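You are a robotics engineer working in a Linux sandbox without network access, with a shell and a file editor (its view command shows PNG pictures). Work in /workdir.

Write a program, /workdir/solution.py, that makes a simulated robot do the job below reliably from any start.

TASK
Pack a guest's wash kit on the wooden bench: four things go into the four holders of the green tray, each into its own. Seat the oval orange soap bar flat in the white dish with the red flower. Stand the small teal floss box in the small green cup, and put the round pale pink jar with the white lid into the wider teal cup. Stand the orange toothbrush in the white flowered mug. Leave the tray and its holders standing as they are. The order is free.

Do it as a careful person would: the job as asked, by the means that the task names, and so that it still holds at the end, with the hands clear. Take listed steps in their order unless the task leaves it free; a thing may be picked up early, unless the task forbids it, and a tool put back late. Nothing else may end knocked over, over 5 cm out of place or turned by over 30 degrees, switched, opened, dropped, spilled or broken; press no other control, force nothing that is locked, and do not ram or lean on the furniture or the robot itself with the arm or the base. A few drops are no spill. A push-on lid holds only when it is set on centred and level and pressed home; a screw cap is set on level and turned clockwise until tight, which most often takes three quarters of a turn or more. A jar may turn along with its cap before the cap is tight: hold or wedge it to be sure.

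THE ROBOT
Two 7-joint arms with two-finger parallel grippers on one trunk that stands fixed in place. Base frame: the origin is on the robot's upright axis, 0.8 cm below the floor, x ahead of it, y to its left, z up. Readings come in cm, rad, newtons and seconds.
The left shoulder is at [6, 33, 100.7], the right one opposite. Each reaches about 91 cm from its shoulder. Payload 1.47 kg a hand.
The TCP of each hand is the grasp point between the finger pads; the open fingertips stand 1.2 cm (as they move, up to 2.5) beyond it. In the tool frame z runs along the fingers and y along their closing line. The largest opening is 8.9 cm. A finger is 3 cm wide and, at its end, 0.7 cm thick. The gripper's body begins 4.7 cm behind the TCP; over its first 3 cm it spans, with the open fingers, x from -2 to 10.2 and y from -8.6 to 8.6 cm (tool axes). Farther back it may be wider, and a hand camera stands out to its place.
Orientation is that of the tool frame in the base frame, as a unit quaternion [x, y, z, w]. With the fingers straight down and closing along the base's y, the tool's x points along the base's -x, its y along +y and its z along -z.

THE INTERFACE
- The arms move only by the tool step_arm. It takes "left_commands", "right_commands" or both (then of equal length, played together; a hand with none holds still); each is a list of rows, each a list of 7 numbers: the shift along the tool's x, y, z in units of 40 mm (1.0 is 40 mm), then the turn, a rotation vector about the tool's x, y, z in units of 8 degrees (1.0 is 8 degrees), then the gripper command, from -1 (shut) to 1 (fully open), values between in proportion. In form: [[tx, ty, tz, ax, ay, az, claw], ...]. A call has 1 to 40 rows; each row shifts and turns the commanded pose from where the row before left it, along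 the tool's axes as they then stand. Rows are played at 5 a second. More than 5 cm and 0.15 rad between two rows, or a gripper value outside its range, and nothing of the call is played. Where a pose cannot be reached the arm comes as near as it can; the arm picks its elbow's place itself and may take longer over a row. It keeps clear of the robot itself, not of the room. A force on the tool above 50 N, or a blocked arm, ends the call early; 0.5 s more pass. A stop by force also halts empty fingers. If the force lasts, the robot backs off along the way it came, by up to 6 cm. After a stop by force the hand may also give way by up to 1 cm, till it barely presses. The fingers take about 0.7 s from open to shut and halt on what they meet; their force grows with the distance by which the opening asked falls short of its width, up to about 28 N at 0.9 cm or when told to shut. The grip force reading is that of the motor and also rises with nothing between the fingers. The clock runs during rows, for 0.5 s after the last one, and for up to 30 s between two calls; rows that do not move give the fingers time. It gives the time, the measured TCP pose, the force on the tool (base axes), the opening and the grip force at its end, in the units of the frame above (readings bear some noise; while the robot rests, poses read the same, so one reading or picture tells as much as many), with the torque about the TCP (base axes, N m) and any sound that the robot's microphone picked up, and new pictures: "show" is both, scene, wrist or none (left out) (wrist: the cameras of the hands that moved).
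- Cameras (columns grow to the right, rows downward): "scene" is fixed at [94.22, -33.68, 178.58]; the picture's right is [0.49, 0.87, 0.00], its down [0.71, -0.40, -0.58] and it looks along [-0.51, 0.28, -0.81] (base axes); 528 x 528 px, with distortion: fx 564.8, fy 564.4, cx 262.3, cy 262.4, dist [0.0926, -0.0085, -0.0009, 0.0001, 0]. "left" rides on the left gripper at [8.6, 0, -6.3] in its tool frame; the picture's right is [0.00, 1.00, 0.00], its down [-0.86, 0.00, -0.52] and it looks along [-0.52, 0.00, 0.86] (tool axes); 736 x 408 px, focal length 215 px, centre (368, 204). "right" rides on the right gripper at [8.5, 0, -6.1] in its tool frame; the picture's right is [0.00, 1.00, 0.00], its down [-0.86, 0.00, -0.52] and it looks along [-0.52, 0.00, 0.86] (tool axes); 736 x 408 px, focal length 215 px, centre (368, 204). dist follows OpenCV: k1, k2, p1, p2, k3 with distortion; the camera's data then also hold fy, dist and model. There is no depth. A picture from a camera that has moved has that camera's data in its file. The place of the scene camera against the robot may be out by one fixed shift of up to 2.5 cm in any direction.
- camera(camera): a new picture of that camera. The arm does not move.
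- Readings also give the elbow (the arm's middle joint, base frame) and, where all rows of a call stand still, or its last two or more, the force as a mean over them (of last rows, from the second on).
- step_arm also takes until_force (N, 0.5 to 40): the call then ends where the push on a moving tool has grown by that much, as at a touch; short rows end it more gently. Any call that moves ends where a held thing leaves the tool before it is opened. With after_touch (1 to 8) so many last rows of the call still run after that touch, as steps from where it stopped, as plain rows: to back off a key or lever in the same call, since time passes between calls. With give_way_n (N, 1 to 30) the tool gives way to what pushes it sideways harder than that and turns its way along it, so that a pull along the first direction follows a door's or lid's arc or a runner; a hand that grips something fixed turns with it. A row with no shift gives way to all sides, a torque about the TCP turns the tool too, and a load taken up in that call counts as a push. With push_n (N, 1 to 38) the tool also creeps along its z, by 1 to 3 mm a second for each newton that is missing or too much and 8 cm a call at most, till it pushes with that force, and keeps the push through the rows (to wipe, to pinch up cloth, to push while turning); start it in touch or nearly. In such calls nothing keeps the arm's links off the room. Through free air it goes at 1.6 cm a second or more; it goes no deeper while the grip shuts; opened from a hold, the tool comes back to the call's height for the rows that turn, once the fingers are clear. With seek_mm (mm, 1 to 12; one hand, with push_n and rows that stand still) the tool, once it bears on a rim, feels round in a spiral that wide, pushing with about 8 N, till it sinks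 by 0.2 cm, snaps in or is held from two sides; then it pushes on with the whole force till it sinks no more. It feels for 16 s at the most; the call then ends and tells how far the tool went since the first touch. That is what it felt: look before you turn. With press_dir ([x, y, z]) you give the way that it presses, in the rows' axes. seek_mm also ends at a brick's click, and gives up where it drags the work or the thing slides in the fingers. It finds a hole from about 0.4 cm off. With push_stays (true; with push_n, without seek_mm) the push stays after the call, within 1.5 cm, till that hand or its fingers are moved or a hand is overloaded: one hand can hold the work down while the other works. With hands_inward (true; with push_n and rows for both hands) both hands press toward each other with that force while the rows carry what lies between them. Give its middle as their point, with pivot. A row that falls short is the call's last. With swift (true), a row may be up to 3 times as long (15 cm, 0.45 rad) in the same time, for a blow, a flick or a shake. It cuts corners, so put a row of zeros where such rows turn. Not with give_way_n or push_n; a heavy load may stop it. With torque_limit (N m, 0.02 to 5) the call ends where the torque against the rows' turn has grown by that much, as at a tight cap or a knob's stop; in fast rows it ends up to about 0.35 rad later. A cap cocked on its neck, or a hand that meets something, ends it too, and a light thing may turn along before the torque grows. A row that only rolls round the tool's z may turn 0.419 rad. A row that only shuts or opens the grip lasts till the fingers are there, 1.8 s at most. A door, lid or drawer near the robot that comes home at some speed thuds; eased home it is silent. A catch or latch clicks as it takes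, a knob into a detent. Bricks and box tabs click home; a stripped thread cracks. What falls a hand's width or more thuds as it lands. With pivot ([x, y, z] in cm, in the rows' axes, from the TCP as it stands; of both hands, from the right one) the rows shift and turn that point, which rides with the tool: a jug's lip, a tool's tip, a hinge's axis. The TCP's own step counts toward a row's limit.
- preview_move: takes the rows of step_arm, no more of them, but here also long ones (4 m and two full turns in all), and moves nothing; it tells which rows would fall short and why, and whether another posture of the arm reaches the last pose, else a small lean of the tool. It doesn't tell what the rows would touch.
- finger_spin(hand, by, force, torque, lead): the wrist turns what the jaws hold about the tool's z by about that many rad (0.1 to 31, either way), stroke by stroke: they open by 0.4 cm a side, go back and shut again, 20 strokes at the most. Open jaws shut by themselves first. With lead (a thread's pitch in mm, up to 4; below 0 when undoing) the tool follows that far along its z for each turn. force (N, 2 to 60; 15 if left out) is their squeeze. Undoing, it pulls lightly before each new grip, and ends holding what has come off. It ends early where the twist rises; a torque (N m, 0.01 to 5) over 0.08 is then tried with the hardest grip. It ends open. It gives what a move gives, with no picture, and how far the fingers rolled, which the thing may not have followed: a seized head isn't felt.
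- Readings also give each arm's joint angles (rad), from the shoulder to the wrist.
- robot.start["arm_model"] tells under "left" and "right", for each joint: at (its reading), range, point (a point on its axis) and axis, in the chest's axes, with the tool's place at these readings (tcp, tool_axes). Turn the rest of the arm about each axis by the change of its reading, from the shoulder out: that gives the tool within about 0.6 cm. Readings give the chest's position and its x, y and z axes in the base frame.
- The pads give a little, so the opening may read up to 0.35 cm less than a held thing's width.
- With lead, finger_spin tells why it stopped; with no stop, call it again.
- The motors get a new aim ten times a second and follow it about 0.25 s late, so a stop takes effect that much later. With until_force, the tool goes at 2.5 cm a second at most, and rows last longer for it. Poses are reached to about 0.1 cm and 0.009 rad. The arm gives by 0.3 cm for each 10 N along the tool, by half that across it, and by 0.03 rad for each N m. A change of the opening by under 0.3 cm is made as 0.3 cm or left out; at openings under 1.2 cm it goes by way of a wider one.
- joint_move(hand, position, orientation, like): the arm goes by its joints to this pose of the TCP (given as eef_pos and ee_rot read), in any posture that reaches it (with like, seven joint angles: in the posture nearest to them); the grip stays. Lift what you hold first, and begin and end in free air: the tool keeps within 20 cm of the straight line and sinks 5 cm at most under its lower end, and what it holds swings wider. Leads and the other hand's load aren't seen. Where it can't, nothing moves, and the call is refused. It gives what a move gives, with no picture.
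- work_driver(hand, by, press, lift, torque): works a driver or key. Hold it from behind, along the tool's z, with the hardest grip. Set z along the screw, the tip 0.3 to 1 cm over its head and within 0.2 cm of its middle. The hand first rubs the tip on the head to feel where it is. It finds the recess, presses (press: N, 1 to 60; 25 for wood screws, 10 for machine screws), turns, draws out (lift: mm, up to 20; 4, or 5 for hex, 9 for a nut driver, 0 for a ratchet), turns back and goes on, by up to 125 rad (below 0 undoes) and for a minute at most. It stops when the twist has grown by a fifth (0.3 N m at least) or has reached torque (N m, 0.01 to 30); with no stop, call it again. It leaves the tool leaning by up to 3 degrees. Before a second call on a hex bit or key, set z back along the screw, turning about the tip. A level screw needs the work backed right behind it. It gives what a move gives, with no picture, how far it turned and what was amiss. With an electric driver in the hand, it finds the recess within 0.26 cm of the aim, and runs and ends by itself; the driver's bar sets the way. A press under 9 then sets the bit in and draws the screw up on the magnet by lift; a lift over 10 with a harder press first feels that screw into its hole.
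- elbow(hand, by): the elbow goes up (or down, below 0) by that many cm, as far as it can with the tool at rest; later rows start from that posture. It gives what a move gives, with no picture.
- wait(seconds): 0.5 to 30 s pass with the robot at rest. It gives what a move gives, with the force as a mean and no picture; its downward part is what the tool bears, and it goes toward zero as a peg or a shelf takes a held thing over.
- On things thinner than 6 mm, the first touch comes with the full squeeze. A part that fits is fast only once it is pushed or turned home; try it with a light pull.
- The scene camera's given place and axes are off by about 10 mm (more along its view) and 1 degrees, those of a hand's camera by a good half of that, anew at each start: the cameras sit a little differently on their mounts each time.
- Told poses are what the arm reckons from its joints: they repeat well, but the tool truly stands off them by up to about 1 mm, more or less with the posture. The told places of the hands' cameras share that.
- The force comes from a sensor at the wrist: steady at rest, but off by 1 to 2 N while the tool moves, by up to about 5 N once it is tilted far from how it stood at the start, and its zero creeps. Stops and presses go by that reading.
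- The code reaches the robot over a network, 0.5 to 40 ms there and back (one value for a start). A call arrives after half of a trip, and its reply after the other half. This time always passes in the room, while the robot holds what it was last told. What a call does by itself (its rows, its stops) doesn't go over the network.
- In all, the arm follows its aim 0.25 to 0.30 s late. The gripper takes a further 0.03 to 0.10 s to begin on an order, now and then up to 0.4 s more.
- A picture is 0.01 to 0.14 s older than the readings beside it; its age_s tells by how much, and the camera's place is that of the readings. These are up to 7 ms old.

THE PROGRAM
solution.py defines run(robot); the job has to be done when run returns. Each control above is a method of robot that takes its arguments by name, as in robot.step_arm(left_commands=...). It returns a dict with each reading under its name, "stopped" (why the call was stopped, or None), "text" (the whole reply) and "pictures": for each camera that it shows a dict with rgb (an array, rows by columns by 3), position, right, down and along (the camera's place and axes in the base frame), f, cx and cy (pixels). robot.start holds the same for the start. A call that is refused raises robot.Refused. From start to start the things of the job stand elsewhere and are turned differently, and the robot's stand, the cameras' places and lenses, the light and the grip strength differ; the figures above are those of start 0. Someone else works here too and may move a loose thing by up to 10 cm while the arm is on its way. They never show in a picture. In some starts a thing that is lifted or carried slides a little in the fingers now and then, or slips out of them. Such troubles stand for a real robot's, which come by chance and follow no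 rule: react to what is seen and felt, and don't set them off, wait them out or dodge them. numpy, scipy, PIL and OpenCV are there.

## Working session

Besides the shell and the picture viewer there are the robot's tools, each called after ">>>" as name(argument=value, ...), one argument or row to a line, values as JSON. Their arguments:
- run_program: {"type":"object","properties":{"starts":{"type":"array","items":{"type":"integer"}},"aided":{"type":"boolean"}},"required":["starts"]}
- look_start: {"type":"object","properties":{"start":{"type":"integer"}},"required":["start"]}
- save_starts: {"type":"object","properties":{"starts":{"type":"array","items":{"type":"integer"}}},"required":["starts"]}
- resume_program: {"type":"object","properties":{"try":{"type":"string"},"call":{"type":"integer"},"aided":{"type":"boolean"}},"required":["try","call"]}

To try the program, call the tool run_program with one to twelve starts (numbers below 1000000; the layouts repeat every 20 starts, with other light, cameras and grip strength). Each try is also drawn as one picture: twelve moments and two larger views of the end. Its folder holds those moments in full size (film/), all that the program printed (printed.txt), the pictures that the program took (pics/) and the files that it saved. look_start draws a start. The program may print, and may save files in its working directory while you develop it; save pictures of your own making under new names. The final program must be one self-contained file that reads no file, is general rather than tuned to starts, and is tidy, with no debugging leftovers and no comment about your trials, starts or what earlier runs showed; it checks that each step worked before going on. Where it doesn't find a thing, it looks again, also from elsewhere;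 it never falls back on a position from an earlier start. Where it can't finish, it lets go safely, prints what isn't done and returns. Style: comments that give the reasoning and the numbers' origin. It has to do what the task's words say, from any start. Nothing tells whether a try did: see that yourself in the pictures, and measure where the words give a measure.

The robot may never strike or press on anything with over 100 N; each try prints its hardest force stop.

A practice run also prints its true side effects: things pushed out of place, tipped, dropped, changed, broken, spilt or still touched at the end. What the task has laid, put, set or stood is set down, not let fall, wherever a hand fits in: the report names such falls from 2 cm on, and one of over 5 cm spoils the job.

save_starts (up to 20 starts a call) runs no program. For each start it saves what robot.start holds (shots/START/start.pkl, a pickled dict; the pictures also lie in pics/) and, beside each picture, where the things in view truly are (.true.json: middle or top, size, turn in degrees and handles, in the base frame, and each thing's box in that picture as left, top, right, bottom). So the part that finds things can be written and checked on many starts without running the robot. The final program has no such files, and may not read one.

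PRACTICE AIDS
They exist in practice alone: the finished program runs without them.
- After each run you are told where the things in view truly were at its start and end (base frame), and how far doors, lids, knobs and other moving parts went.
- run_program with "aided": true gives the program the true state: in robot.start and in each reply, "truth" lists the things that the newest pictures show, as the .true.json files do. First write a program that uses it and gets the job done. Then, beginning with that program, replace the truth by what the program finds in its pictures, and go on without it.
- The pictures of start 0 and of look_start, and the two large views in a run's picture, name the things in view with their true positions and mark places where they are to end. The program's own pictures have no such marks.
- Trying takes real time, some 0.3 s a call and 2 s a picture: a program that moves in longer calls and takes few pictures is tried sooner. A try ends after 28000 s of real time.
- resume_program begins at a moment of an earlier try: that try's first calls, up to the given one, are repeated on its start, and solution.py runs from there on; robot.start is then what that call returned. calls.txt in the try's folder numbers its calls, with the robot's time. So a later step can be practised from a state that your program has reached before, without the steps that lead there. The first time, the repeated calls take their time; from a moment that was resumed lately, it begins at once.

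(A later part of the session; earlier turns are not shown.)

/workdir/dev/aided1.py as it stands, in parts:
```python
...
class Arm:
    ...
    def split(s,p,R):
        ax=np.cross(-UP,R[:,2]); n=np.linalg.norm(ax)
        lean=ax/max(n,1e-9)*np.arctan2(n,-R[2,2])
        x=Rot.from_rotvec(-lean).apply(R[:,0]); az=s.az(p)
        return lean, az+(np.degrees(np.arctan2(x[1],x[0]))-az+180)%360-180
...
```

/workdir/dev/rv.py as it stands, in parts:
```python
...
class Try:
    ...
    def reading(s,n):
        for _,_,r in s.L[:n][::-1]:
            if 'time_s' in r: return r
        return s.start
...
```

>>> run_program(
  starts=[100,107,108,111,112,113,114,116,117,118],
  aided=true,
)

```text
start 100: the program ran to its end; ended at 308 s after 185 calls; force stops 0; side effects: none; picture: runs/012_start100/film.png
truly, at the start (base frame, cm): dental floss box middle [54.7, -34.1, 88.2], turned 118.0 degrees; dosing cup top [50.9, -10.0, 86.7], turned -96.0 degrees; honey soap bar middle [54.3, 33.8, 87.3], turned -28.0 degrees; flower dish top [53.1, 2.3, 86.8], turned -6.0 degrees; lip balm jar middle [53.3, 20.4, 87.7], turned -96.0 degrees; mixing cup middle [63.1, 2.3, 89.7], turned -96.0 degrees; toothbrush middle [48.7, -43.3, 86.6], turned 30.0 degrees; rose mug top [60.8, -11.0, 86.8], turned -96.0 degrees; dosing cup middle [50.9, -10.0, 89.2], turned -96.0 degrees; flowered tooth mug middle [60.8, -11.0, 91.5], turned -96.0 degrees; peg tray middle [57.1, -3.1, 88.8], turned -96.0 degrees; flowered soap dish middle [53.1, 2.3, 87.4], turned -6.0 degrees; lip balm jar lid middle [53.3, 20.4, 89.2], turned -96.0 degrees
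truly, at the end (base frame, cm): dental floss box middle [50.8, -10.0, 89.2], turned -135.0 degrees; dosing cup top [50.8, -10.0, 86.7], turned -95.0 degrees; honey soap bar middle [53.1, 2.3, 88.3], turned -97.0 degrees; flower dish top [53.1, 2.3, 86.8], turned -6.0 degrees; lip balm jar middle [63.0, 2.3, 88.6], turned -110.0 degrees; mixing cup middle [63.1, 2.3, 89.7], turned -96.0 degrees; toothbrush middle [62.5, -10.5, 95.8], turned 14.0 degrees; rose mug top [60.8, -11.0, 86.8], turned -96.0 degrees; toothbrush middle [56.3, 45.4, 86.4], turned -96.0 degrees; dosing cup middle [50.8, -10.0, 89.2], turned -95.0 degrees; flowered tooth mug middle [60.8, -11.0, 91.5], turned -96.0 degrees; wax spatula middle [75.7, -38.6, 86.0], turned -100.0 degrees; flowered soap dish middle [53.1, 2.3, 87.4], turned -6.0 degrees; blush brush middle [78.9, -46.9, 87.2], turned -91.0 degrees; lip balm jar lid middle [63.0, 2.3, 90.1], turned -110.0 degrees; powder brush middle [78.2, -55.0, 87.2], turned -91.0 degrees
truly, parts that move: left bench top drawer slides from 0 (shut) to 343 (open) mm: 0 at the start, 0 to 0 on the way, 0 at the end; battery tester switch turns from -7 (shut) to 7 (open) degrees: -7 at the start, -7 to -7 on the way, -7 at the end; right bench top drawer slides from 0 (shut) to 343 (open) mm: 0 at the start, 0 to 0 on the way, 0 at the end

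start 107: the program ran to its end; ended at 281 s after 169 calls; force stops 0; side effects: none; picture: runs/012_start107/film.png
truly, at the start (base frame, cm): dental floss box middle [64.3, -13.2, 89.0], turned -133.0 degrees; dosing cup top [53.5, 0.9, 87.5], turned -85.0 degrees; honey soap bar middle [67.7, 30.4, 88.1], turned -131.0 degrees; flower dish top [53.4, 13.5, 87.6], turned 5.0 degrees; lip balm jar middle [50.4, 31.3, 88.4], turned -85.0 degrees; mixing cup middle [63.3, 15.3, 90.5], turned -85.0 degrees; toothbrush middle [51.4, -28.1, 87.4], turned 110.0 degrees; rose mug top [63.5, 1.8, 87.6], turned -85.0 degrees; dosing cup middle [53.5, 0.9, 90.0], turned -85.0 degrees; flowered tooth mug middle [63.5, 1.8, 92.2], turned -85.0 degrees; lip balm jar lid middle [50.4, 31.3, 89.9], turned -85.0 degrees; flowered soap dish middle [53.4, 13.5, 88.1], turned 5.0 degrees; peg tray middle [58.3, 8.9, 89.6], turned -85.0 degrees
truly, at the end (base frame, cm): dental floss box middle [53.4, 1.0, 89.9], turned -135.0 degrees; honey soap bar middle [53.5, 13.5, 89.1], turned -86.0 degrees; flower dish top [53.4, 13.4, 87.6], turned 5.0 degrees; lip balm jar middle [63.3, 15.3, 89.3], turned -98.0 degrees; mixing cup middle [63.3, 15.3, 90.5], turned -85.0 degrees; toothbrush middle [65.1, 2.2, 96.5], turned 11.0 degrees; toothbrush middle [48.7, 56.4, 87.2], turned -85.0 degrees; dosing cup middle [53.4, 1.0, 90.0], turned -85.0 degrees; comb middle [74.9, 52.4, 86.8], turned -90.0 degrees; open tin of wood wax middle [69.4, 66.5, 87.7], turned -85.0 degrees; flowered tooth mug middle [63.5, 1.8, 92.2], turned -85.0 degrees; flowered soap dish middle [53.4, 13.4, 88.1], turned 5.0 degrees; lip balm jar lid middle [63.3, 15.3, 90.8], turned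 -98.0 degrees; left bench top drawer middle [59.3, 64.2, 74.2], slid to 0.0 (shut 0.0, open 34.3)
truly, parts that move: left bench top drawer slides from 0 (shut) to 343 (open) mm: 0 at the start, 0 to 0 on the way, 0 at the end; battery tester bay spring contact slides from 0 (shut) to 3 (open) mm: -0 at the start, -0 to -0 on the way, -0 at the end; battery tester switch turns from -7 (shut) to 7 (open) degrees: -7 at the start, -7 to -7 on the way, -7 at the end

start 108: the program ran to its end; ended at 277 s after 168 calls; force stops 0; side effects: none; picture: runs/012_start108/film.png
truly, at the start (base frame, cm): dental floss box middle [43.9, -19.8, 88.6], turned 67.0 degrees; dosing cup top [49.7, -4.8, 87.1], turned -90.0 degrees; honey soap bar middle [75.8, 25.9, 87.7], turned 164.0 degrees; flower dish top [50.8, 7.7, 87.2], turned 0.0 degrees; lip balm jar middle [49.5, 25.7, 88.0], turned -90.0 degrees; mixing cup middle [60.8, 8.6, 90.1], turned -90.0 degrees; toothbrush middle [53.5, -26.5, 87.0], turned 6.0 degrees; rose mug top [59.7, -4.8, 87.2], turned -90.0 degrees; dosing cup middle [49.7, -4.8, 89.6], turned -90.0 degrees; flowered tooth mug middle [59.7, -4.8, 91.8], turned -90.0 degrees; peg tray middle [55.3, 2.7, 89.2], turned -90.0 degrees; flowered soap dish middle [50.8, 7.7, 87.8], turned 0.0 degrees; lip balm jar lid middle [49.5, 25.7, 89.5], turned -90.0 degrees
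truly, at the end (base frame, cm): dental floss box middle [49.8, -4.7, 89.5], turned 44.0 degrees; dosing cup top [49.8, -4.7, 87.1], turned -91.0 degrees; honey soap bar middle [50.9, 7.8, 88.7], turned 89.0 degrees; flower dish top [50.8, 7.7, 87.2], turned 0.0 degrees; lip balm jar middle [60.9, 8.6, 88.9], turned -98.0 degrees; mixing cup middle [60.8, 8.7, 90.1], turned -91.0 degrees; toothbrush middle [61.3, -4.1, 96.1], turned 29.0 degrees; toothbrush middle [50.2, 50.9, 86.8], turned -90.0 degrees; dosing cup middle [49.8, -4.7, 89.6], turned -91.0 degrees; flowered tooth mug middle [59.7, -4.8, 91.8], turned -90.0 degrees; flowered soap dish middle [50.8, 7.7, 87.8], turned 0.0 degrees; comb middle [75.8, 44.5, 86.4], turned -95.0 degrees; lip balm jar lid middle [60.9, 8.6, 90.4], turned -98.0 degrees; open tin of wood wax middle [71.7, 59.1, 87.3], turned -90.0 degrees; wax spatula middle [77.0, -31.0, 86.3], turned -94.0 degrees; blush brush middle [80.9, -39.0, 87.6], turned -85.0 degrees
truly, parts that move: left bench top drawer slides from 0 (shut) to 343 (open) mm: 0 at the start, 0 to 0 on the way, 0 at the end; battery tester bay spring contact slides from 0 (shut) to 3 (open) mm: -0 at the start, -0 to -0 on the way, -0 at the end; battery tester switch turns from -7 (shut) to 7 (open) degrees: -7 at the start, -7 to -7 on the way, -7 at the end; ultraviolet steriliser start button slides from 0 (shut) to 3 (open) mm: -0 at the start, -0 to -0 on the way, -0 at the end

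start 111: the program ran to its end; ended at 413 s after 256 calls; force stops 0; side effects: none; picture: runs/012_start111/film.png
truly, at the start (base frame, cm): dental floss box middle [63.4, -31.9, 88.1], turned -144.0 degrees; dosing cup top [55.3, 0.1, 86.6], turned -89.0 degrees; honey soap bar middle [61.0, 47.5, 87.2], turned 92.0 degrees; flower dish top [56.1, 12.6, 86.7], turned 1.0 degrees; lip balm jar middle [54.4, 30.6, 87.5], turned -89.0 degrees; mixing cup middle [66.1, 13.7, 89.6], turned -89.0 degrees; toothbrush middle [62.2, -24.4, 86.5], turned -16.0 degrees; rose mug top [65.3, 0.2, 86.7], turned -89.0 degrees; lip balm jar lid middle [54.4, 30.6, 89.0], turned -89.0 degrees; dosing cup middle [55.3, 0.1, 89.1], turned -89.0 degrees
truly, at the end (base frame, cm): dental floss box middle [55.4, 0.0, 89.0], turned -136.0 degrees; dosing cup top [55.3, 0.0, 86.6], turned -90.0 degrees; honey soap bar middle [56.2, 12.5, 88.2], turned 90.0 degrees; flower dish top [56.1, 12.6, 86.7], turned 1.0 degrees; lip balm jar middle [66.4, 13.9, 88.4], turned -101.0 degrees; mixing cup middle [66.4, 13.9, 89.6], turned -90.0 degrees; toothbrush middle [67.1, 0.8, 95.5], turned 12.0 degrees; rose mug top [65.3, 0.2, 86.7], turned -89.0 degrees; toothbrush middle [54.6, 55.8, 86.2], turned -89.0 degrees; dosing cup middle [55.3, 0.0, 89.1], turned -90.0 degrees; flowered tooth mug middle [65.3, 0.2, 91.3], turned -89.0 degrees; flowered soap dish middle [56.1, 12.6, 87.2], turned 1.0 degrees; comb middle [80.3, 49.9, 85.9], turned -94.0 degrees; open tin of wood wax middle [75.9, 64.4, 86.8], turned -89.0 degrees; lip balm jar lid middle [66.4, 13.9, 89.9], turned -101.0 degrees; wax spatula middle [83.1, -25.5, 85.8], turned -93.0 degrees
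truly, parts that move: left bench top drawer slides from 0 (shut) to 343 (open) mm: 0 at the start, 0 to 0 on the way, 0 at the end; battery tester bay spring contact slides from 0 (shut) to 3 (open) mm: -0 at the start, -0 to -0 on the way, -0 at the end; battery tester switch turns from -7 (shut) to 7 (open) degrees: -7 at the start, -7 to -7 on the way, -7 at the end

start 112: the program ran to its end; ended at 440 s after 277 calls; force stops 0; side effects: none; picture: runs/012_start112/film.png
truly, at the start (base frame, cm): dental floss box middle [65.4, -8.3, 88.5], turned -87.0 degrees; dosing cup top [55.2, 2.1, 87.0], turned -85.0 degrees; honey soap bar middle [65.3, 58.2, 87.6], turned 105.0 degrees; flower dish top [55.2, 14.7, 87.1], turned 5.0 degrees; lip balm jar middle [52.2, 32.5, 88.0], turned -85.0 degrees; mixing cup middle [65.0, 16.5, 90.1], turned -85.0 degrees; toothbrush middle [61.3, -39.1, 86.9], turned -9.0 degrees; rose mug top [65.2, 3.0, 87.1], turned -85.0 degrees; lip balm jar lid middle [52.2, 32.5, 89.5], turned -85.0 degrees; flowered soap dish middle [55.2, 14.7, 87.7], turned 5.0 degrees; dosing cup middle [55.2, 2.1, 89.6], turned -85.0 degrees; peg tray middle [60.1, 10.1, 89.1], turned -85.0 degrees
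truly, at the end (base frame, cm): dental floss box middle [55.0, 2.2, 89.4], turned 45.0 degrees; honey soap bar middle [55.2, 14.7, 88.6], turned 93.0 degrees; flower dish top [55.2, 14.7, 87.1], turned 5.0 degrees; mixing cup middle [65.1, 16.6, 90.1], turned -85.0 degrees; toothbrush middle [66.9, 3.7, 96.0], turned 15.0 degrees; toothbrush middle [50.7, 57.7, 86.7], turned -85.0 degrees; dosing cup middle [55.2, 2.2, 89.6], turned -86.0 degrees; comb middle [76.7, 53.6, 86.3], turned -90.0 degrees; open tin of wood wax middle [71.3, 67.7, 87.2], turned -85.0 degrees; flowered tooth mug middle [65.2, 3.0, 91.8], turned -85.0 degrees; flowered soap dish middle [55.2, 14.7, 87.7], turned 5.0 degrees; lip balm jar lid middle [65.2, 16.6, 90.4], turned -106.0 degrees; left bench top drawer middle [61.2, 65.4, 73.8], slid to 0.0 (shut 0.0, open 34.3)
truly, parts that move: left bench top drawer slides from 0 (shut) to 343 (open) mm: 0 at the start, 0 to 0 on the way, 0 at the end; battery tester switch turns from -7 (shut) to 7 (open) degrees: -7 at the start, -7 to -7 on the way, -7 at the end; battery tester bay spring contact slides from 0 (shut) to 3 (open) mm: -0 at the start, -0 to -0 on the way, -0 at the end; left bench second drawer slides from 0 (shut) to 343 (open) mm: 0 at the start, 0 to 0 on the way, 0 at the end

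start 113: the program ran to its end; ended at 292 s after 169 calls; force stops 0; side effects: none; picture: runs/012_start113/film.png
truly, at the start (base frame, cm): dental floss box middle [63.1, -14.7, 87.5], turned 77.0 degrees; dosing cup top [49.6, 0.0, 86.0], turned -83.0 degrees; honey soap bar middle [68.4, 37.3, 86.6], turned 4.0 degrees; flower dish top [49.1, 12.5, 86.1], turned 7.0 degrees; lip balm jar middle [45.5, 30.2, 87.0], turned -83.0 degrees; mixing cup middle [58.9, 14.6, 89.1], turned -83.0 degrees; toothbrush middle [49.0, -16.6, 85.9], turned -81.0 degrees; rose mug top [59.5, 1.1, 86.1], turned -83.0 degrees; dosing cup middle [49.6, 0.0, 88.6], turned -83.0 degrees; flowered tooth mug middle [59.5, 1.1, 90.8], turned -83.0 degrees; lip balm jar lid middle [45.5, 30.2, 88.5], turned -83.0 degrees; peg tray middle [54.2, 8.0, 88.1], turned -83.0 degrees; flowered soap dish middle [49.1, 12.5, 86.7], turned 7.0 degrees
truly, at the end (base frame, cm): dental floss box middle [49.4, 0.2, 88.4], turned 44.0 degrees; dosing cup top [49.4, 0.1, 86.0], turned -84.0 degrees; honey soap bar middle [49.1, 12.4, 87.6], turned 96.0 degrees; flower dish top [49.1, 12.5, 86.1], turned 7.0 degrees; mixing cup middle [58.9, 14.5, 89.1], turned -85.0 degrees; toothbrush middle [61.2, 1.6, 95.1], turned 13.0 degrees; rose mug top [59.5, 1.1, 86.1], turned -83.0 degrees; toothbrush middle [43.1, 55.3, 85.7], turned -83.0 degrees; dosing cup middle [49.4, 0.1, 88.6], turned -84.0 degrees; comb middle [69.4, 52.1, 85.3], turned -88.0 degrees; open tin of wood wax middle [63.5, 66.0, 86.2], turned -83.0 degrees; flowered tooth mug middle [59.5, 1.1, 90.8], turned -83.0 degrees; flowered soap dish middle [49.1, 12.5, 86.7], turned 7.0 degrees; lip balm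 jar lid middle [58.9, 14.5, 89.4], turned -95.0 degrees; left bench top drawer middle [53.5, 63.3, 72.7], slid to 0.0 (shut 0.0, open 34.3)
truly, parts that move: left bench top drawer slides from 0 (shut) to 343 (open) mm: 0 at the start, 0 to 0 on the way, 0 at the end; battery tester bay spring contact slides from 0 (shut) to 3 (open) mm: -0 at the start, -0 to -0 on the way, -0 at the end; battery tester switch turns from -7 (shut) to 7 (open) degrees: -7 at the start, -7 to -7 on the way, -7 at the end

start 114: the program ran to its end; ended at 312 s after 185 calls; force stops 0; side effects: none; picture: runs/012_start114/film.png
truly, at the start (base frame, cm): dental floss box middle [57.3, -27.5, 88.6], turned -65.0 degrees; dosing cup top [44.7, -1.6, 87.1], turned -88.0 degrees; honey soap bar middle [65.6, 23.6, 87.7], turned -110.0 degrees; flower dish top [45.3, 11.0, 87.2], turned 2.0 degrees; lip balm jar middle [43.1, 28.9, 88.0], turned -88.0 degrees; mixing cup middle [55.2, 12.3, 90.1], turned -88.0 degrees; toothbrush middle [61.4, -15.7, 87.0], turned 52.0 degrees; rose mug top [54.7, -1.2, 87.2], turned -88.0 degrees; dosing cup middle [44.7, -1.6, 89.6], turned -88.0 degrees; flowered soap dish middle [45.3, 11.0, 87.8], turned 2.0 degrees; lip balm jar lid middle [43.1, 28.9, 89.5], turned -88.0 degrees; flowered tooth mug middle [54.7, -1.2, 91.8], turned -88.0 degrees; peg tray middle [50.0, 6.1, 89.2], turned -88.0 degrees; measuring jug middle [71.7, 2.2, 92.2], turned -78.0 degrees; rinsing beaker middle [73.6, -12.0, 91.2], turned -88.0 degrees
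truly, at the end (base frame, cm): dental floss box middle [44.8, -1.6, 89.5], turned 44.0 degrees; dosing cup top [44.7, -1.5, 87.1], turned -88.0 degrees; honey soap bar middle [45.3, 10.9, 88.7], turned -89.0 degrees; flower dish top [45.3, 11.0, 87.2], turned 2.0 degrees; lip balm jar middle [55.4, 12.6, 88.9], turned -101.0 degrees; mixing cup middle [55.4, 12.6, 90.1], turned -86.0 degrees; toothbrush middle [56.2, -0.4, 96.1], turned 31.0 degrees; rose mug top [54.7, -1.2, 87.2], turned -88.0 degrees; toothbrush middle [42.7, 54.1, 86.8], turned -88.0 degrees; dosing cup middle [44.7, -1.5, 89.6], turned -88.0 degrees; flowered tooth mug middle [54.7, -1.2, 91.8], turned -88.0 degrees; comb middle [68.6, 48.8, 86.4], turned -93.0 degrees; open tin of wood wax middle [63.8, 63.2, 87.3], turned -88.0 degrees; flowered soap dish middle [45.3, 11.0, 87.8], turned 2.0 degrees; lip balm jar lid middle [55.4, 12.6, 90.4], turned -101.0 degrees; left bench top drawer middle [53.7, 61.3, 73.8], slid to 0.0 (shut 0.0, open 34.3)
truly, parts that move: left bench top drawer slides from 0 (shut) to 343 (open) mm: 0 at the start, 0 to 0 on the way, 0 at the end; battery tester switch turns from -7 (shut) to 7 (open) degrees: -7 at the start, -7 to -7 on the way, -7 at the end; battery tester bay spring contact slides from 0 (shut) to 3 (open) mm: -0 at the start, -0 to -0 on the way, -0 at the end

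start 116: the program ran to its end; ended at 307 s after 184 calls; force stops 0; side effects: none; picture: runs/012_start116/film.png
truly, at the start (base frame, cm): dental floss box middle [53.0, -14.7, 87.6], turned 126.0 degrees; dosing cup top [51.7, -5.5, 86.1], turned -89.0 degrees; honey soap bar middle [54.3, 40.6, 86.7], turned 2.0 degrees; flower dish top [52.6, 7.0, 86.2], turned 1.0 degrees; lip balm jar middle [50.8, 24.9, 87.0], turned -89.0 degrees; mixing cup middle [62.5, 8.1, 89.1], turned -89.0 degrees; toothbrush middle [60.1, -38.2, 86.0], turned 129.0 degrees; rose mug top [61.7, -5.4, 86.2], turned -89.0 degrees; lip balm jar lid middle [50.8, 24.9, 88.5], turned -89.0 degrees; flowered soap dish middle [52.6, 7.0, 86.8], turned 1.0 degrees; dosing cup middle [51.7, -5.5, 88.6], turned -89.0 degrees; peg tray middle [57.1, 2.0, 88.2], turned -89.0 degrees; flowered tooth mug middle [61.7, -5.4, 90.8], turned -89.0 degrees
truly, at the end (base frame, cm): dental floss box middle [51.7, -5.5, 88.5], turned -135.0 degrees; dosing cup top [51.7, -5.5, 86.1], turned -89.0 degrees; honey soap bar middle [52.6, 6.9, 87.7], turned -91.0 degrees; flower dish top [52.6, 7.0, 86.2], turned 1.0 degrees; lip balm jar middle [62.4, 7.8, 87.9], turned -102.0 degrees; mixing cup middle [62.4, 7.8, 89.1], turned -88.0 degrees; toothbrush middle [61.2, -3.8, 95.1], turned 105.0 degrees; rose mug top [61.7, -5.4, 86.2], turned -89.0 degrees; toothbrush middle [51.1, 50.1, 85.8], turned -89.0 degrees; dosing cup middle [51.7, -5.5, 88.6], turned -89.0 degrees; flowered tooth mug middle [61.7, -5.4, 90.8], turned -89.0 degrees; flowered soap dish middle [52.6, 7.0, 86.8], turned 1.0 degrees; comb middle [76.8, 44.3, 85.4], turned -94.0 degrees; open tin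 of wood wax middle [72.4, 58.7, 86.3], turned -89.0 degrees; lip balm jar lid middle [62.4, 7.8, 89.4], turned -102.0 degrees; wax spatula middle [79.6, -31.2, 85.3], turned -93.0 degrees
truly, parts that move: left bench top drawer slides from 0 (shut) to 343 (open) mm: 0 at the start, 0 to 0 on the way, 0 at the end; battery tester switch turns from -7 (shut) to 7 (open) degrees: -7 at the start, -7 to -7 on the way, -7 at the end

start 117: the program ran to its end; ended at 300 s after 180 calls; force stops 0; side effects: none; picture: runs/012_start117/film.png
truly, at the start (base frame, cm): dental floss box middle [69.2, -24.8, 88.1], turned -109.0 degrees; dosing cup top [54.2, -7.7, 86.6], turned -97.0 degrees; honey soap bar middle [70.2, 19.2, 87.2], turned 161.0 degrees; flower dish top [56.6, 4.6, 86.7], turned -7.0 degrees; lip balm jar middle [57.2, 22.6, 87.5], turned -97.0 degrees; mixing cup middle [66.7, 4.4, 89.6], turned -97.0 degrees; toothbrush middle [46.7, -28.6, 86.5], turned 111.0 degrees; rose mug top [64.1, -8.9, 86.7], turned -97.0 degrees; lip balm jar lid middle [57.2, 22.6, 89.0], turned -97.0 degrees; flowered soap dish middle [56.6, 4.6, 87.2], turned -7.0 degrees; dosing cup middle [54.2, -7.7, 89.1], turned -97.0 degrees; peg tray middle [60.5, -0.9, 88.7], turned -97.0 degrees
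truly, at the end (base frame, cm): dental floss box middle [54.0, -7.7, 89.0], turned -135.0 degrees; dosing cup top [54.1, -7.8, 86.6], turned -96.0 degrees; honey soap bar middle [56.7, 4.7, 88.2], turned 82.0 degrees; flower dish top [56.6, 4.6, 86.7], turned -7.0 degrees; mixing cup middle [66.7, 4.4, 89.6], turned -97.0 degrees; toothbrush middle [65.5, -7.8, 95.6], turned 29.0 degrees; rose mug top [64.1, -8.9, 86.7], turned -97.0 degrees; toothbrush middle [60.7, 47.6, 86.2], turned -97.0 degrees; dosing cup middle [54.1, -7.8, 89.1], turned -96.0 degrees; flowered tooth mug middle [64.1, -8.9, 91.3], turned -97.0 degrees; wax spatula middle [78.5, -36.7, 85.8], turned -101.0 degrees; flowered soap dish middle [56.6, 4.6, 87.2], turned -7.0 degrees; blush brush middle [81.5, -45.1, 87.0], turned -92.0 degrees; powder brush middle [80.7, -53.1, 87.0], turned -92.0 degrees; rinsing beaker middle [81.2, -22.4, 90.7], turned -97.0 degrees; lip balm jar lid middle [66.7, 4.4, 89.9], turned -88.0 degrees
truly, parts that move: left bench top drawer slides from 0 (shut) to 343 (open) mm: 0 at the start, 0 to 0 on the way, 0 at the end; battery tester switch turns from -7 (shut) to 7 (open) degrees: -7 at the start, -7 to -7 on the way, -7 at the end; battery tester bay spring contact slides from 0 (shut) to 3 (open) mm: -0 at the start, -0 to -0 on the way, -0 at the end

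start 118: the program ran to its end; ended at 299 s after 180 calls; force stops 0; side effects: none; picture: runs/012_start118/film.png
truly, at the start (base frame, cm): dental floss box middle [50.3, -43.4, 89.2], turned -177.0 degrees; dosing cup top [51.9, -4.0, 87.7], turned -89.0 degrees; honey soap bar middle [45.2, 41.9, 88.3], turned 149.0 degrees; flower dish top [52.6, 8.5, 87.8], turned 1.0 degrees; lip balm jar middle [50.8, 26.5, 88.6], turned -89.0 degrees; mixing cup middle [62.6, 9.7, 90.7], turned -89.0 degrees; toothbrush middle [62.6, -49.1, 87.6], turned 138.0 degrees; rose mug top [61.9, -3.8, 87.8], turned -89.0 degrees; dosing cup middle [51.9, -4.0, 90.2], turned -89.0 degrees; lip balm jar lid middle [50.8, 26.5, 90.1], turned -89.0 degrees; flowered soap dish middle [52.6, 8.5, 88.3], turned 1.0 degrees; peg tray middle [57.2, 3.6, 89.8], turned -89.0 degrees; flowered tooth mug middle [61.9, -3.8, 92.4], turned -89.0 degrees
truly, at the end (base frame, cm): dental floss box middle [52.1, -4.0, 90.1], turned -135.0 degrees; dosing cup top [52.0, -4.0, 87.7], turned -89.0 degrees; honey soap bar middle [52.6, 8.4, 89.3], turned 91.0 degrees; flower dish top [52.6, 8.5, 87.8], turned 1.0 degrees; lip balm jar middle [62.9, 10.2, 89.5], turned -82.0 degrees; mixing cup middle [62.8, 10.2, 90.7], turned -89.0 degrees; toothbrush middle [61.6, -2.1, 96.7], turned 108.0 degrees; rose mug top [61.9, -3.8, 87.8], turned -89.0 degrees; toothbrush middle [50.8, 51.7, 87.4], turned -89.0 degrees; dosing cup middle [52.0, -4.0, 90.2], turned -89.0 degrees; flowered tooth mug middle [61.9, -3.8, 92.4], turned -89.0 degrees; comb middle [76.6, 46.0, 87.0], turned -94.0 degrees; open tin of wood wax middle [72.1, 60.4, 87.9], turned -89.0 degrees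; flowered soap dish middle [52.6, 8.5, 88.3], turned 1.0 degrees; lip balm jar lid middle [62.9, 10.2, 91.0], turned -82.0 degrees; wax spatula middle [79.9, -29.4, 86.9], turned -93.0 degrees
truly, parts that move: left bench top drawer slides from 0 (shut) to 343 (open) mm: 0 at the start, 0 to 0 on the way, 0 at the end; battery tester switch turns from -7 (shut) to 7 (open) degrees: -7 at the start, -7 to -7 on the way, -7 at the end; right bench top drawer slides from 0 (shut) to 343 (open) mm: 0 at the start, 0 to 0 on the way, 0 at the end
```

```bash
cd /workdir/dev && python sm.py 12
```

```text
== 100 OK 185 calls
   The soap bar: it is no longer where it was seen.
   [149 253s] SLID toothbrush [-0.25 -0.25 -0.24] tilt 72 vs 72 w 0.79
== 107 OK 169 calls
== 108 OK 168 calls
   [102 180s] SLID floss box [-0.15  0.02  0.42] tilt 2 vs 0 w 1.8
   [134 223s] load belief 0.58 [ 62.34  -3.29 108.14] err [0.04 0.11 0.04] dyaw -2 tilt 74 fit 0.84 [ 62.56  -3.17 107.92] err [ 0.26  0.23 -0.18] dyaw -2 tilt 74 turned 2 2 TAKEN
== 111 OK 256 calls
   [133 227s] stop: stopped in row 12 (right hand): the held thing left the tool; the commanded pose is now th
   The toothbrush: it slipped from the fingers.
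   [148 245s] SLID toothbrush [ 0.09 -0.39  0.01] tilt 89 vs 0 w 0.82
   The toothbrush: it has turned too far in the fingers.
   [154 257s] SLID toothbrush [-0.08 -0.43  0.1 ] tilt 90 vs -0 w 0.82
   [159 266s] lowered True bench [ 68.22 -18.4 ] (-13,8,54) short 0.25
   The toothbrush: it is no longer where it was seen.
   [190 309s] SLID toothbrush [ 0.16 -0.46 -0.02] tilt 89 vs 0 w 0.82
   The toothbrush: it has turned too far in the fingers.
   [196 322s] SLID toothbrush [ 0.23 -0.44  0.03] tilt 90 vs -0 w 0.82
== 112 OK 277 calls
   [41 89s] stop: stopped in row 6 (left hand): the held thing left the tool; the commanded pose is now the
   The jar: it slipped from the fingers.
   [87 151s] stop: stopped in row 5 (left hand): the held thing left the tool; the commanded pose is now the
   The soap bar: it slipped from the fingers.
   The soap bar: it is no longer where it was seen.
   [180 296s] stop: stopped in row 12 (right hand): the held thing left the tool; the commanded pose is now th
   The toothbrush: it slipped from the fingers.
   [195 315s] stop: stopped in row 6 (right hand): the held thing left the tool; the commanded pose is now the
   The toothbrush: it slipped from the fingers.
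   [211 335s] SLID toothbrush [ 0.06 -0.38 -0.02] tilt 89 vs 0 w 0.81
== 113 OK 169 calls
== 114 OK 185 calls
   The toothbrush: it is no longer where it was seen.
== 116 OK 184 calls
   [42 92s] SLID jar [-0.02  0.    0.88] tilt 2 vs 0 w 5.21
   [45 95s] load belief 0.57 [62.29  8.03 96.71] err [0.09 0.03 0.91] dyaw 73 tilt 1 fit 0.81 [62.14  8.12 95.97] err [-0.06  0.12  0.17] dyaw 73 tilt 1 turned 7 7 TAKEN
   [47 96s] SLID jar [0.1  0.06 0.12] tilt 7 vs 0 w 5.21
   The soap bar: it is no longer where it was seen.
== 117 OK 180 calls
   The soap bar: the fingers met something on their way down.
== 118 OK 180 calls
   The soap bar: the fingers met something on their way down.
```

```bash
cd /workdir/runs && for s in 100 114 116 117 118; do echo == $s; grep -B2 -A1 "^The " 012_start$s/out.txt | cut -c1-140; done; echo == 111; sed -n '/slipped/,$p' 012_start111/out.txt | grep -v "SLID\|holders" | cut -c1-190 | head -32; echo == 112; grep -A1 "slipped" 012_start112/out.txt | grep search | cut -c1-120
cd ../dev; cat > slips.py <<'E'
from rv import *
np.set_printoptions(precision=1,suppress=True)
for d in sorted(glob.glob('/workdir/runs/*/log.pkl')):
    run,st=d.split('/')[-2].split('_start')
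    if int(run)<int(sys.argv[1]): continue
    T=Try(run,st)
    for n,(name,k,r) in enumerate(T.L,1):
        if 'left the tool' in (r.get('stopped') or '') and 'DROP' not in r['stopped']:
            side=[x for x in k if x.endswith('_commands')][0][:-9]; m=n; path=0
            while not (T.L[m-1][0]=='step_arm' and len(T.L[m-1][1].get(side+'_commands',[]))==1):
                path+=np.linalg.norm(np.array(T.reading(m)[side+'_eef_pos'])-T.reading(m-1)[side+'_eef_pos']); m-=1
            g=T.reading(m); print(run,st,n,'w',g[side+'_gripper_width'],'dt %.1f'%(r['time_s']-g['time_s']),'path %.1f'%path,'d',np.array(r[side+'_eef_pos'])-g[side+'_eef_pos'],'w after',r[side+'_gripper_width'])
E
python slips.py 8
```

```text
== 100
[64 122s] confirm soap bar 0.99 shift 0.11 [54.41 33.88 87.39] err [0.11 0.08 0.09] dyaw -0 tilt 0
[68 128s] confirm soap bar 0.00 shift 0.00 [54.41 33.88 87.39] err [3.91 9.38 0.09] dyaw 3 tilt 0
The soap bar: it is no longer where it was seen.
[73 136s] search soap bar 0.96 [50.6  24.53 87.39] err [0.1  0.03 0.09] dyaw 1 tilt 0
== 114
[124 214s] confirm toothbrush 0.88 shift 0.08 [ 61.49 -15.73  86.82] err [ 0.09 -0.03 -0.18] dyaw -0 tilt 0
[128 220s] confirm toothbrush 0.00 shift 0.08 [ 61.43 -15.67  86.82] err [ 7.23  3.53 -0.18] dyaw 1 tilt 0
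The toothbrush: it is no longer where it was seen.
[133 230s] search toothbrush 0.79 [ 54.22 -19.26  86.82] err [ 0.02 -0.06 -0.18] dyaw -1 tilt 0
== 116
[61 116s] plan soap bar left 0.9 w6.4 (83,0,43)
[64 122s] confirm soap bar 0.06 shift 1.05 [53.53 41.15 86.69] err [ 4.63 -1.75 -0.01] dyaw -2 tilt 0
The soap bar: it is no longer where it was seen.
[68 128s] search soap bar 0.98 [48.13 43.19 86.69] err [ 0.03 -0.01 -0.01] dyaw 0 tilt 0
== 117
[61 114s] plan soap bar left 1.1 w6.4 (84,0,59)
[64 120s] confirm soap bar 0.97 shift 0.01 [70.2  19.17 87.2 ] err [-0.   -0.03  0.  ] dyaw 1 tilt 0
The soap bar: the fingers met something on their way down.
[72 134s] search soap bar 0.97 [66.9  23.02 87.2 ] err [ 0.   -0.08  0.  ] dyaw -0 tilt 0
== 118
[61 114s] plan soap bar left 0.7 w6.4 (46,0,35)
[64 120s] confirm soap bar 0.97 shift 0.06 [45.26 41.91 88.26] err [ 0.06  0.01 -0.04] dyaw -0 tilt 0
The soap bar: the fingers met something on their way down.
[72 132s] search soap bar 0.99 [50.27 37.67 88.26] err [-0.03 -0.03 -0.04] dyaw -0 tilt 0
== 111
The toothbrush: it slipped from the fingers.
[138 232s] search toothbrush 0.76 [ 69.17 -15.03  86.26] err [-0.03 -0.23  0.06] dyaw 1 tilt 90
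[139 232s] plan toothbrush right 6.3 w0.8 (-17,8,60)
[142 236s] confirm toothbrush 0.75 shift 0.09 [ 69.09 -14.98  86.26] err [-0.11 -0.18  0.06] dyaw 1 tilt 90
[146 242s] confirm toothbrush 0.61 shift 0.26 [ 68.84 -15.03  86.26] err [-0.36 -0.23  0.06] dyaw 1 tilt 90
[148 245s] picked 0.82 28.3
[152 252s] load belief 0.55 [ 68.07   0.24 107.61] err [-0.13 -0.46  0.11] dyaw -0 tilt 90 fit 0.65 [ 68.18   0.24 107.32] err [-0.02 -0.46 -0.18] dyaw -0 tilt 90 turned 1 1 
The toothbrush: it has turned too far in the fingers.
[159 266s] lowered True bench [ 68.22 -18.4 ] (-13,8,54) short 0.25
[167 277s] search toothbrush 0.74 [ 64.02 -18.11  86.26] err [-0.08 -0.21  0.06] dyaw 0 tilt 90
[168 277s] plan toothbrush right 4.3 w0.8 (-13,0,58)
[171 281s] confirm toothbrush 0.66 shift 0.33 [ 63.69 -18.08  86.26] err [-0.41 -0.18  0.06] dyaw 0 tilt 90
[175 287s] confirm toothbrush 0.07 shift 1.27 [ 62.47 -17.75  86.26] err [-4.83 -4.95  0.06] dyaw -1 tilt 90
The toothbrush: it is no longer where it was seen.
[180 294s] search toothbrush 0.71 [ 67.24 -13.17  86.26] err [-0.06 -0.37  0.06] dyaw -1 tilt 90
[181 294s] plan toothbrush right 9.5 w0.8 (-17,8,59)
[184 300s] confirm toothbrush 0.70 shift 0.17 [ 67.08 -13.14  86.26] err [-0.22 -0.34  0.06] dyaw -1 tilt 90
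[188 306s] confirm toothbrush 0.57 shift 0.09 [ 66.99 -13.11  86.26] err [-0.31 -0.31  0.06] dyaw -1 tilt 90
[190 309s] picked 0.82 27.5
[194 316s] load belief 0.64 [ 68.21   0.06 107.52] err [-0.09 -0.44 -0.18] dyaw 1 tilt 90 fit 0.64 [ 68.25   0.06 107.43] err [-0.05 -0.44 -0.27] dyaw 1 tilt 90 turned 0 0 
The toothbrush: it has turned too far in the fingers.
[201 330s] lowered True bench [ 69.34 -20.35] (-12,8,55) short 0.00
[209 341s] search toothbrush 0.76 [ 65.35 -20.08  86.26] err [-0.05 -0.18  0.06] dyaw 0 tilt 90
[210 341s] plan toothbrush right 4.3 w0.8 (-11,0,59)
[213 346s] confirm toothbrush 0.72 shift 0.24 [ 65.11 -20.04  86.26] err [-0.29 -0.14  0.06] dyaw 0 tilt 90
[217 352s] confirm toothbrush 0.62 shift 0.38 [ 64.74 -20.07  86.26] err [-0.66 -0.17  0.06] dyaw 0 tilt 90
[219 354s] picked 0.82 28.4
[223 362s] load belief 0.62 [ 67.92   1.09 107.65] err [-0.08 -0.31 -0.25] dyaw -0 tilt 90 fit 0.61 [ 68.09   1.14 107.95] err [ 0.09 -0.26  0.05] dyaw -0 tilt 90 turned 0 0 
[230 376s] lowered True flowered mug [66.11  0.3 ] (-14,72,43) short -0.18
[237 388s] seated toothbrush 1.00 [66.83  0.44 95.31] err [-0.27 -0.36 -0.19] dyaw -3 tilt 91
[241 392s] seated jar 0.94 [66.42 13.89 88.6 ] err [ 0.02 -0.01  0.2 ] dyaw -72 tilt 0
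[245 397s] seated soap bar 0.98 [56.17 12.48 87.97] err [-0.03 -0.02 -0.23] dyaw -1 tilt 0
== 112
[47 96s] search jar 0.89 [51.53 33.76 88.23] err [0.03 0.06 0.23] dyaw -29 tilt 0
[93 159s] search soap bar 1.00 [65.72 51.9  87.68] err [ 0.02 -0.    0.08] dyaw -0 tilt 0
[185 301s] search toothbrush 0.77 [ 67.49 -22.7   86.76] err [-0.01 -0.1   0.06] dyaw 1 tilt 90
[201 322s] search toothbrush 0.80 [ 67.77 -22.46  86.76] err [-0.03 -0.06  0.06] dyaw 1 tilt 90
008 15 135 w 0.8 dt 4.7 path 26.3 d [ 5.  19.9 14.1] w after 0.0
012 111 133 w 0.82 dt 4.6 path 16.1 d [ 0.7  9.6 12.1] w after 0.0
012 112 41 w 5.22 dt 1.5 path 2.5 d [-0.   0.   2.5] w after 1.29
012 112 87 w 6.33 dt 3.4 path 8.6 d [-2.2 -5.6  2.9] w after 0.0
012 112 180 w 0.81 dt 4.7 path 22.8 d [ 1.5 18.3 11.2] w after 0.0
012 112 195 w 0.81 dt 2.1 path 2.5 d [-0.  -0.   2.5] w after 0.0
```

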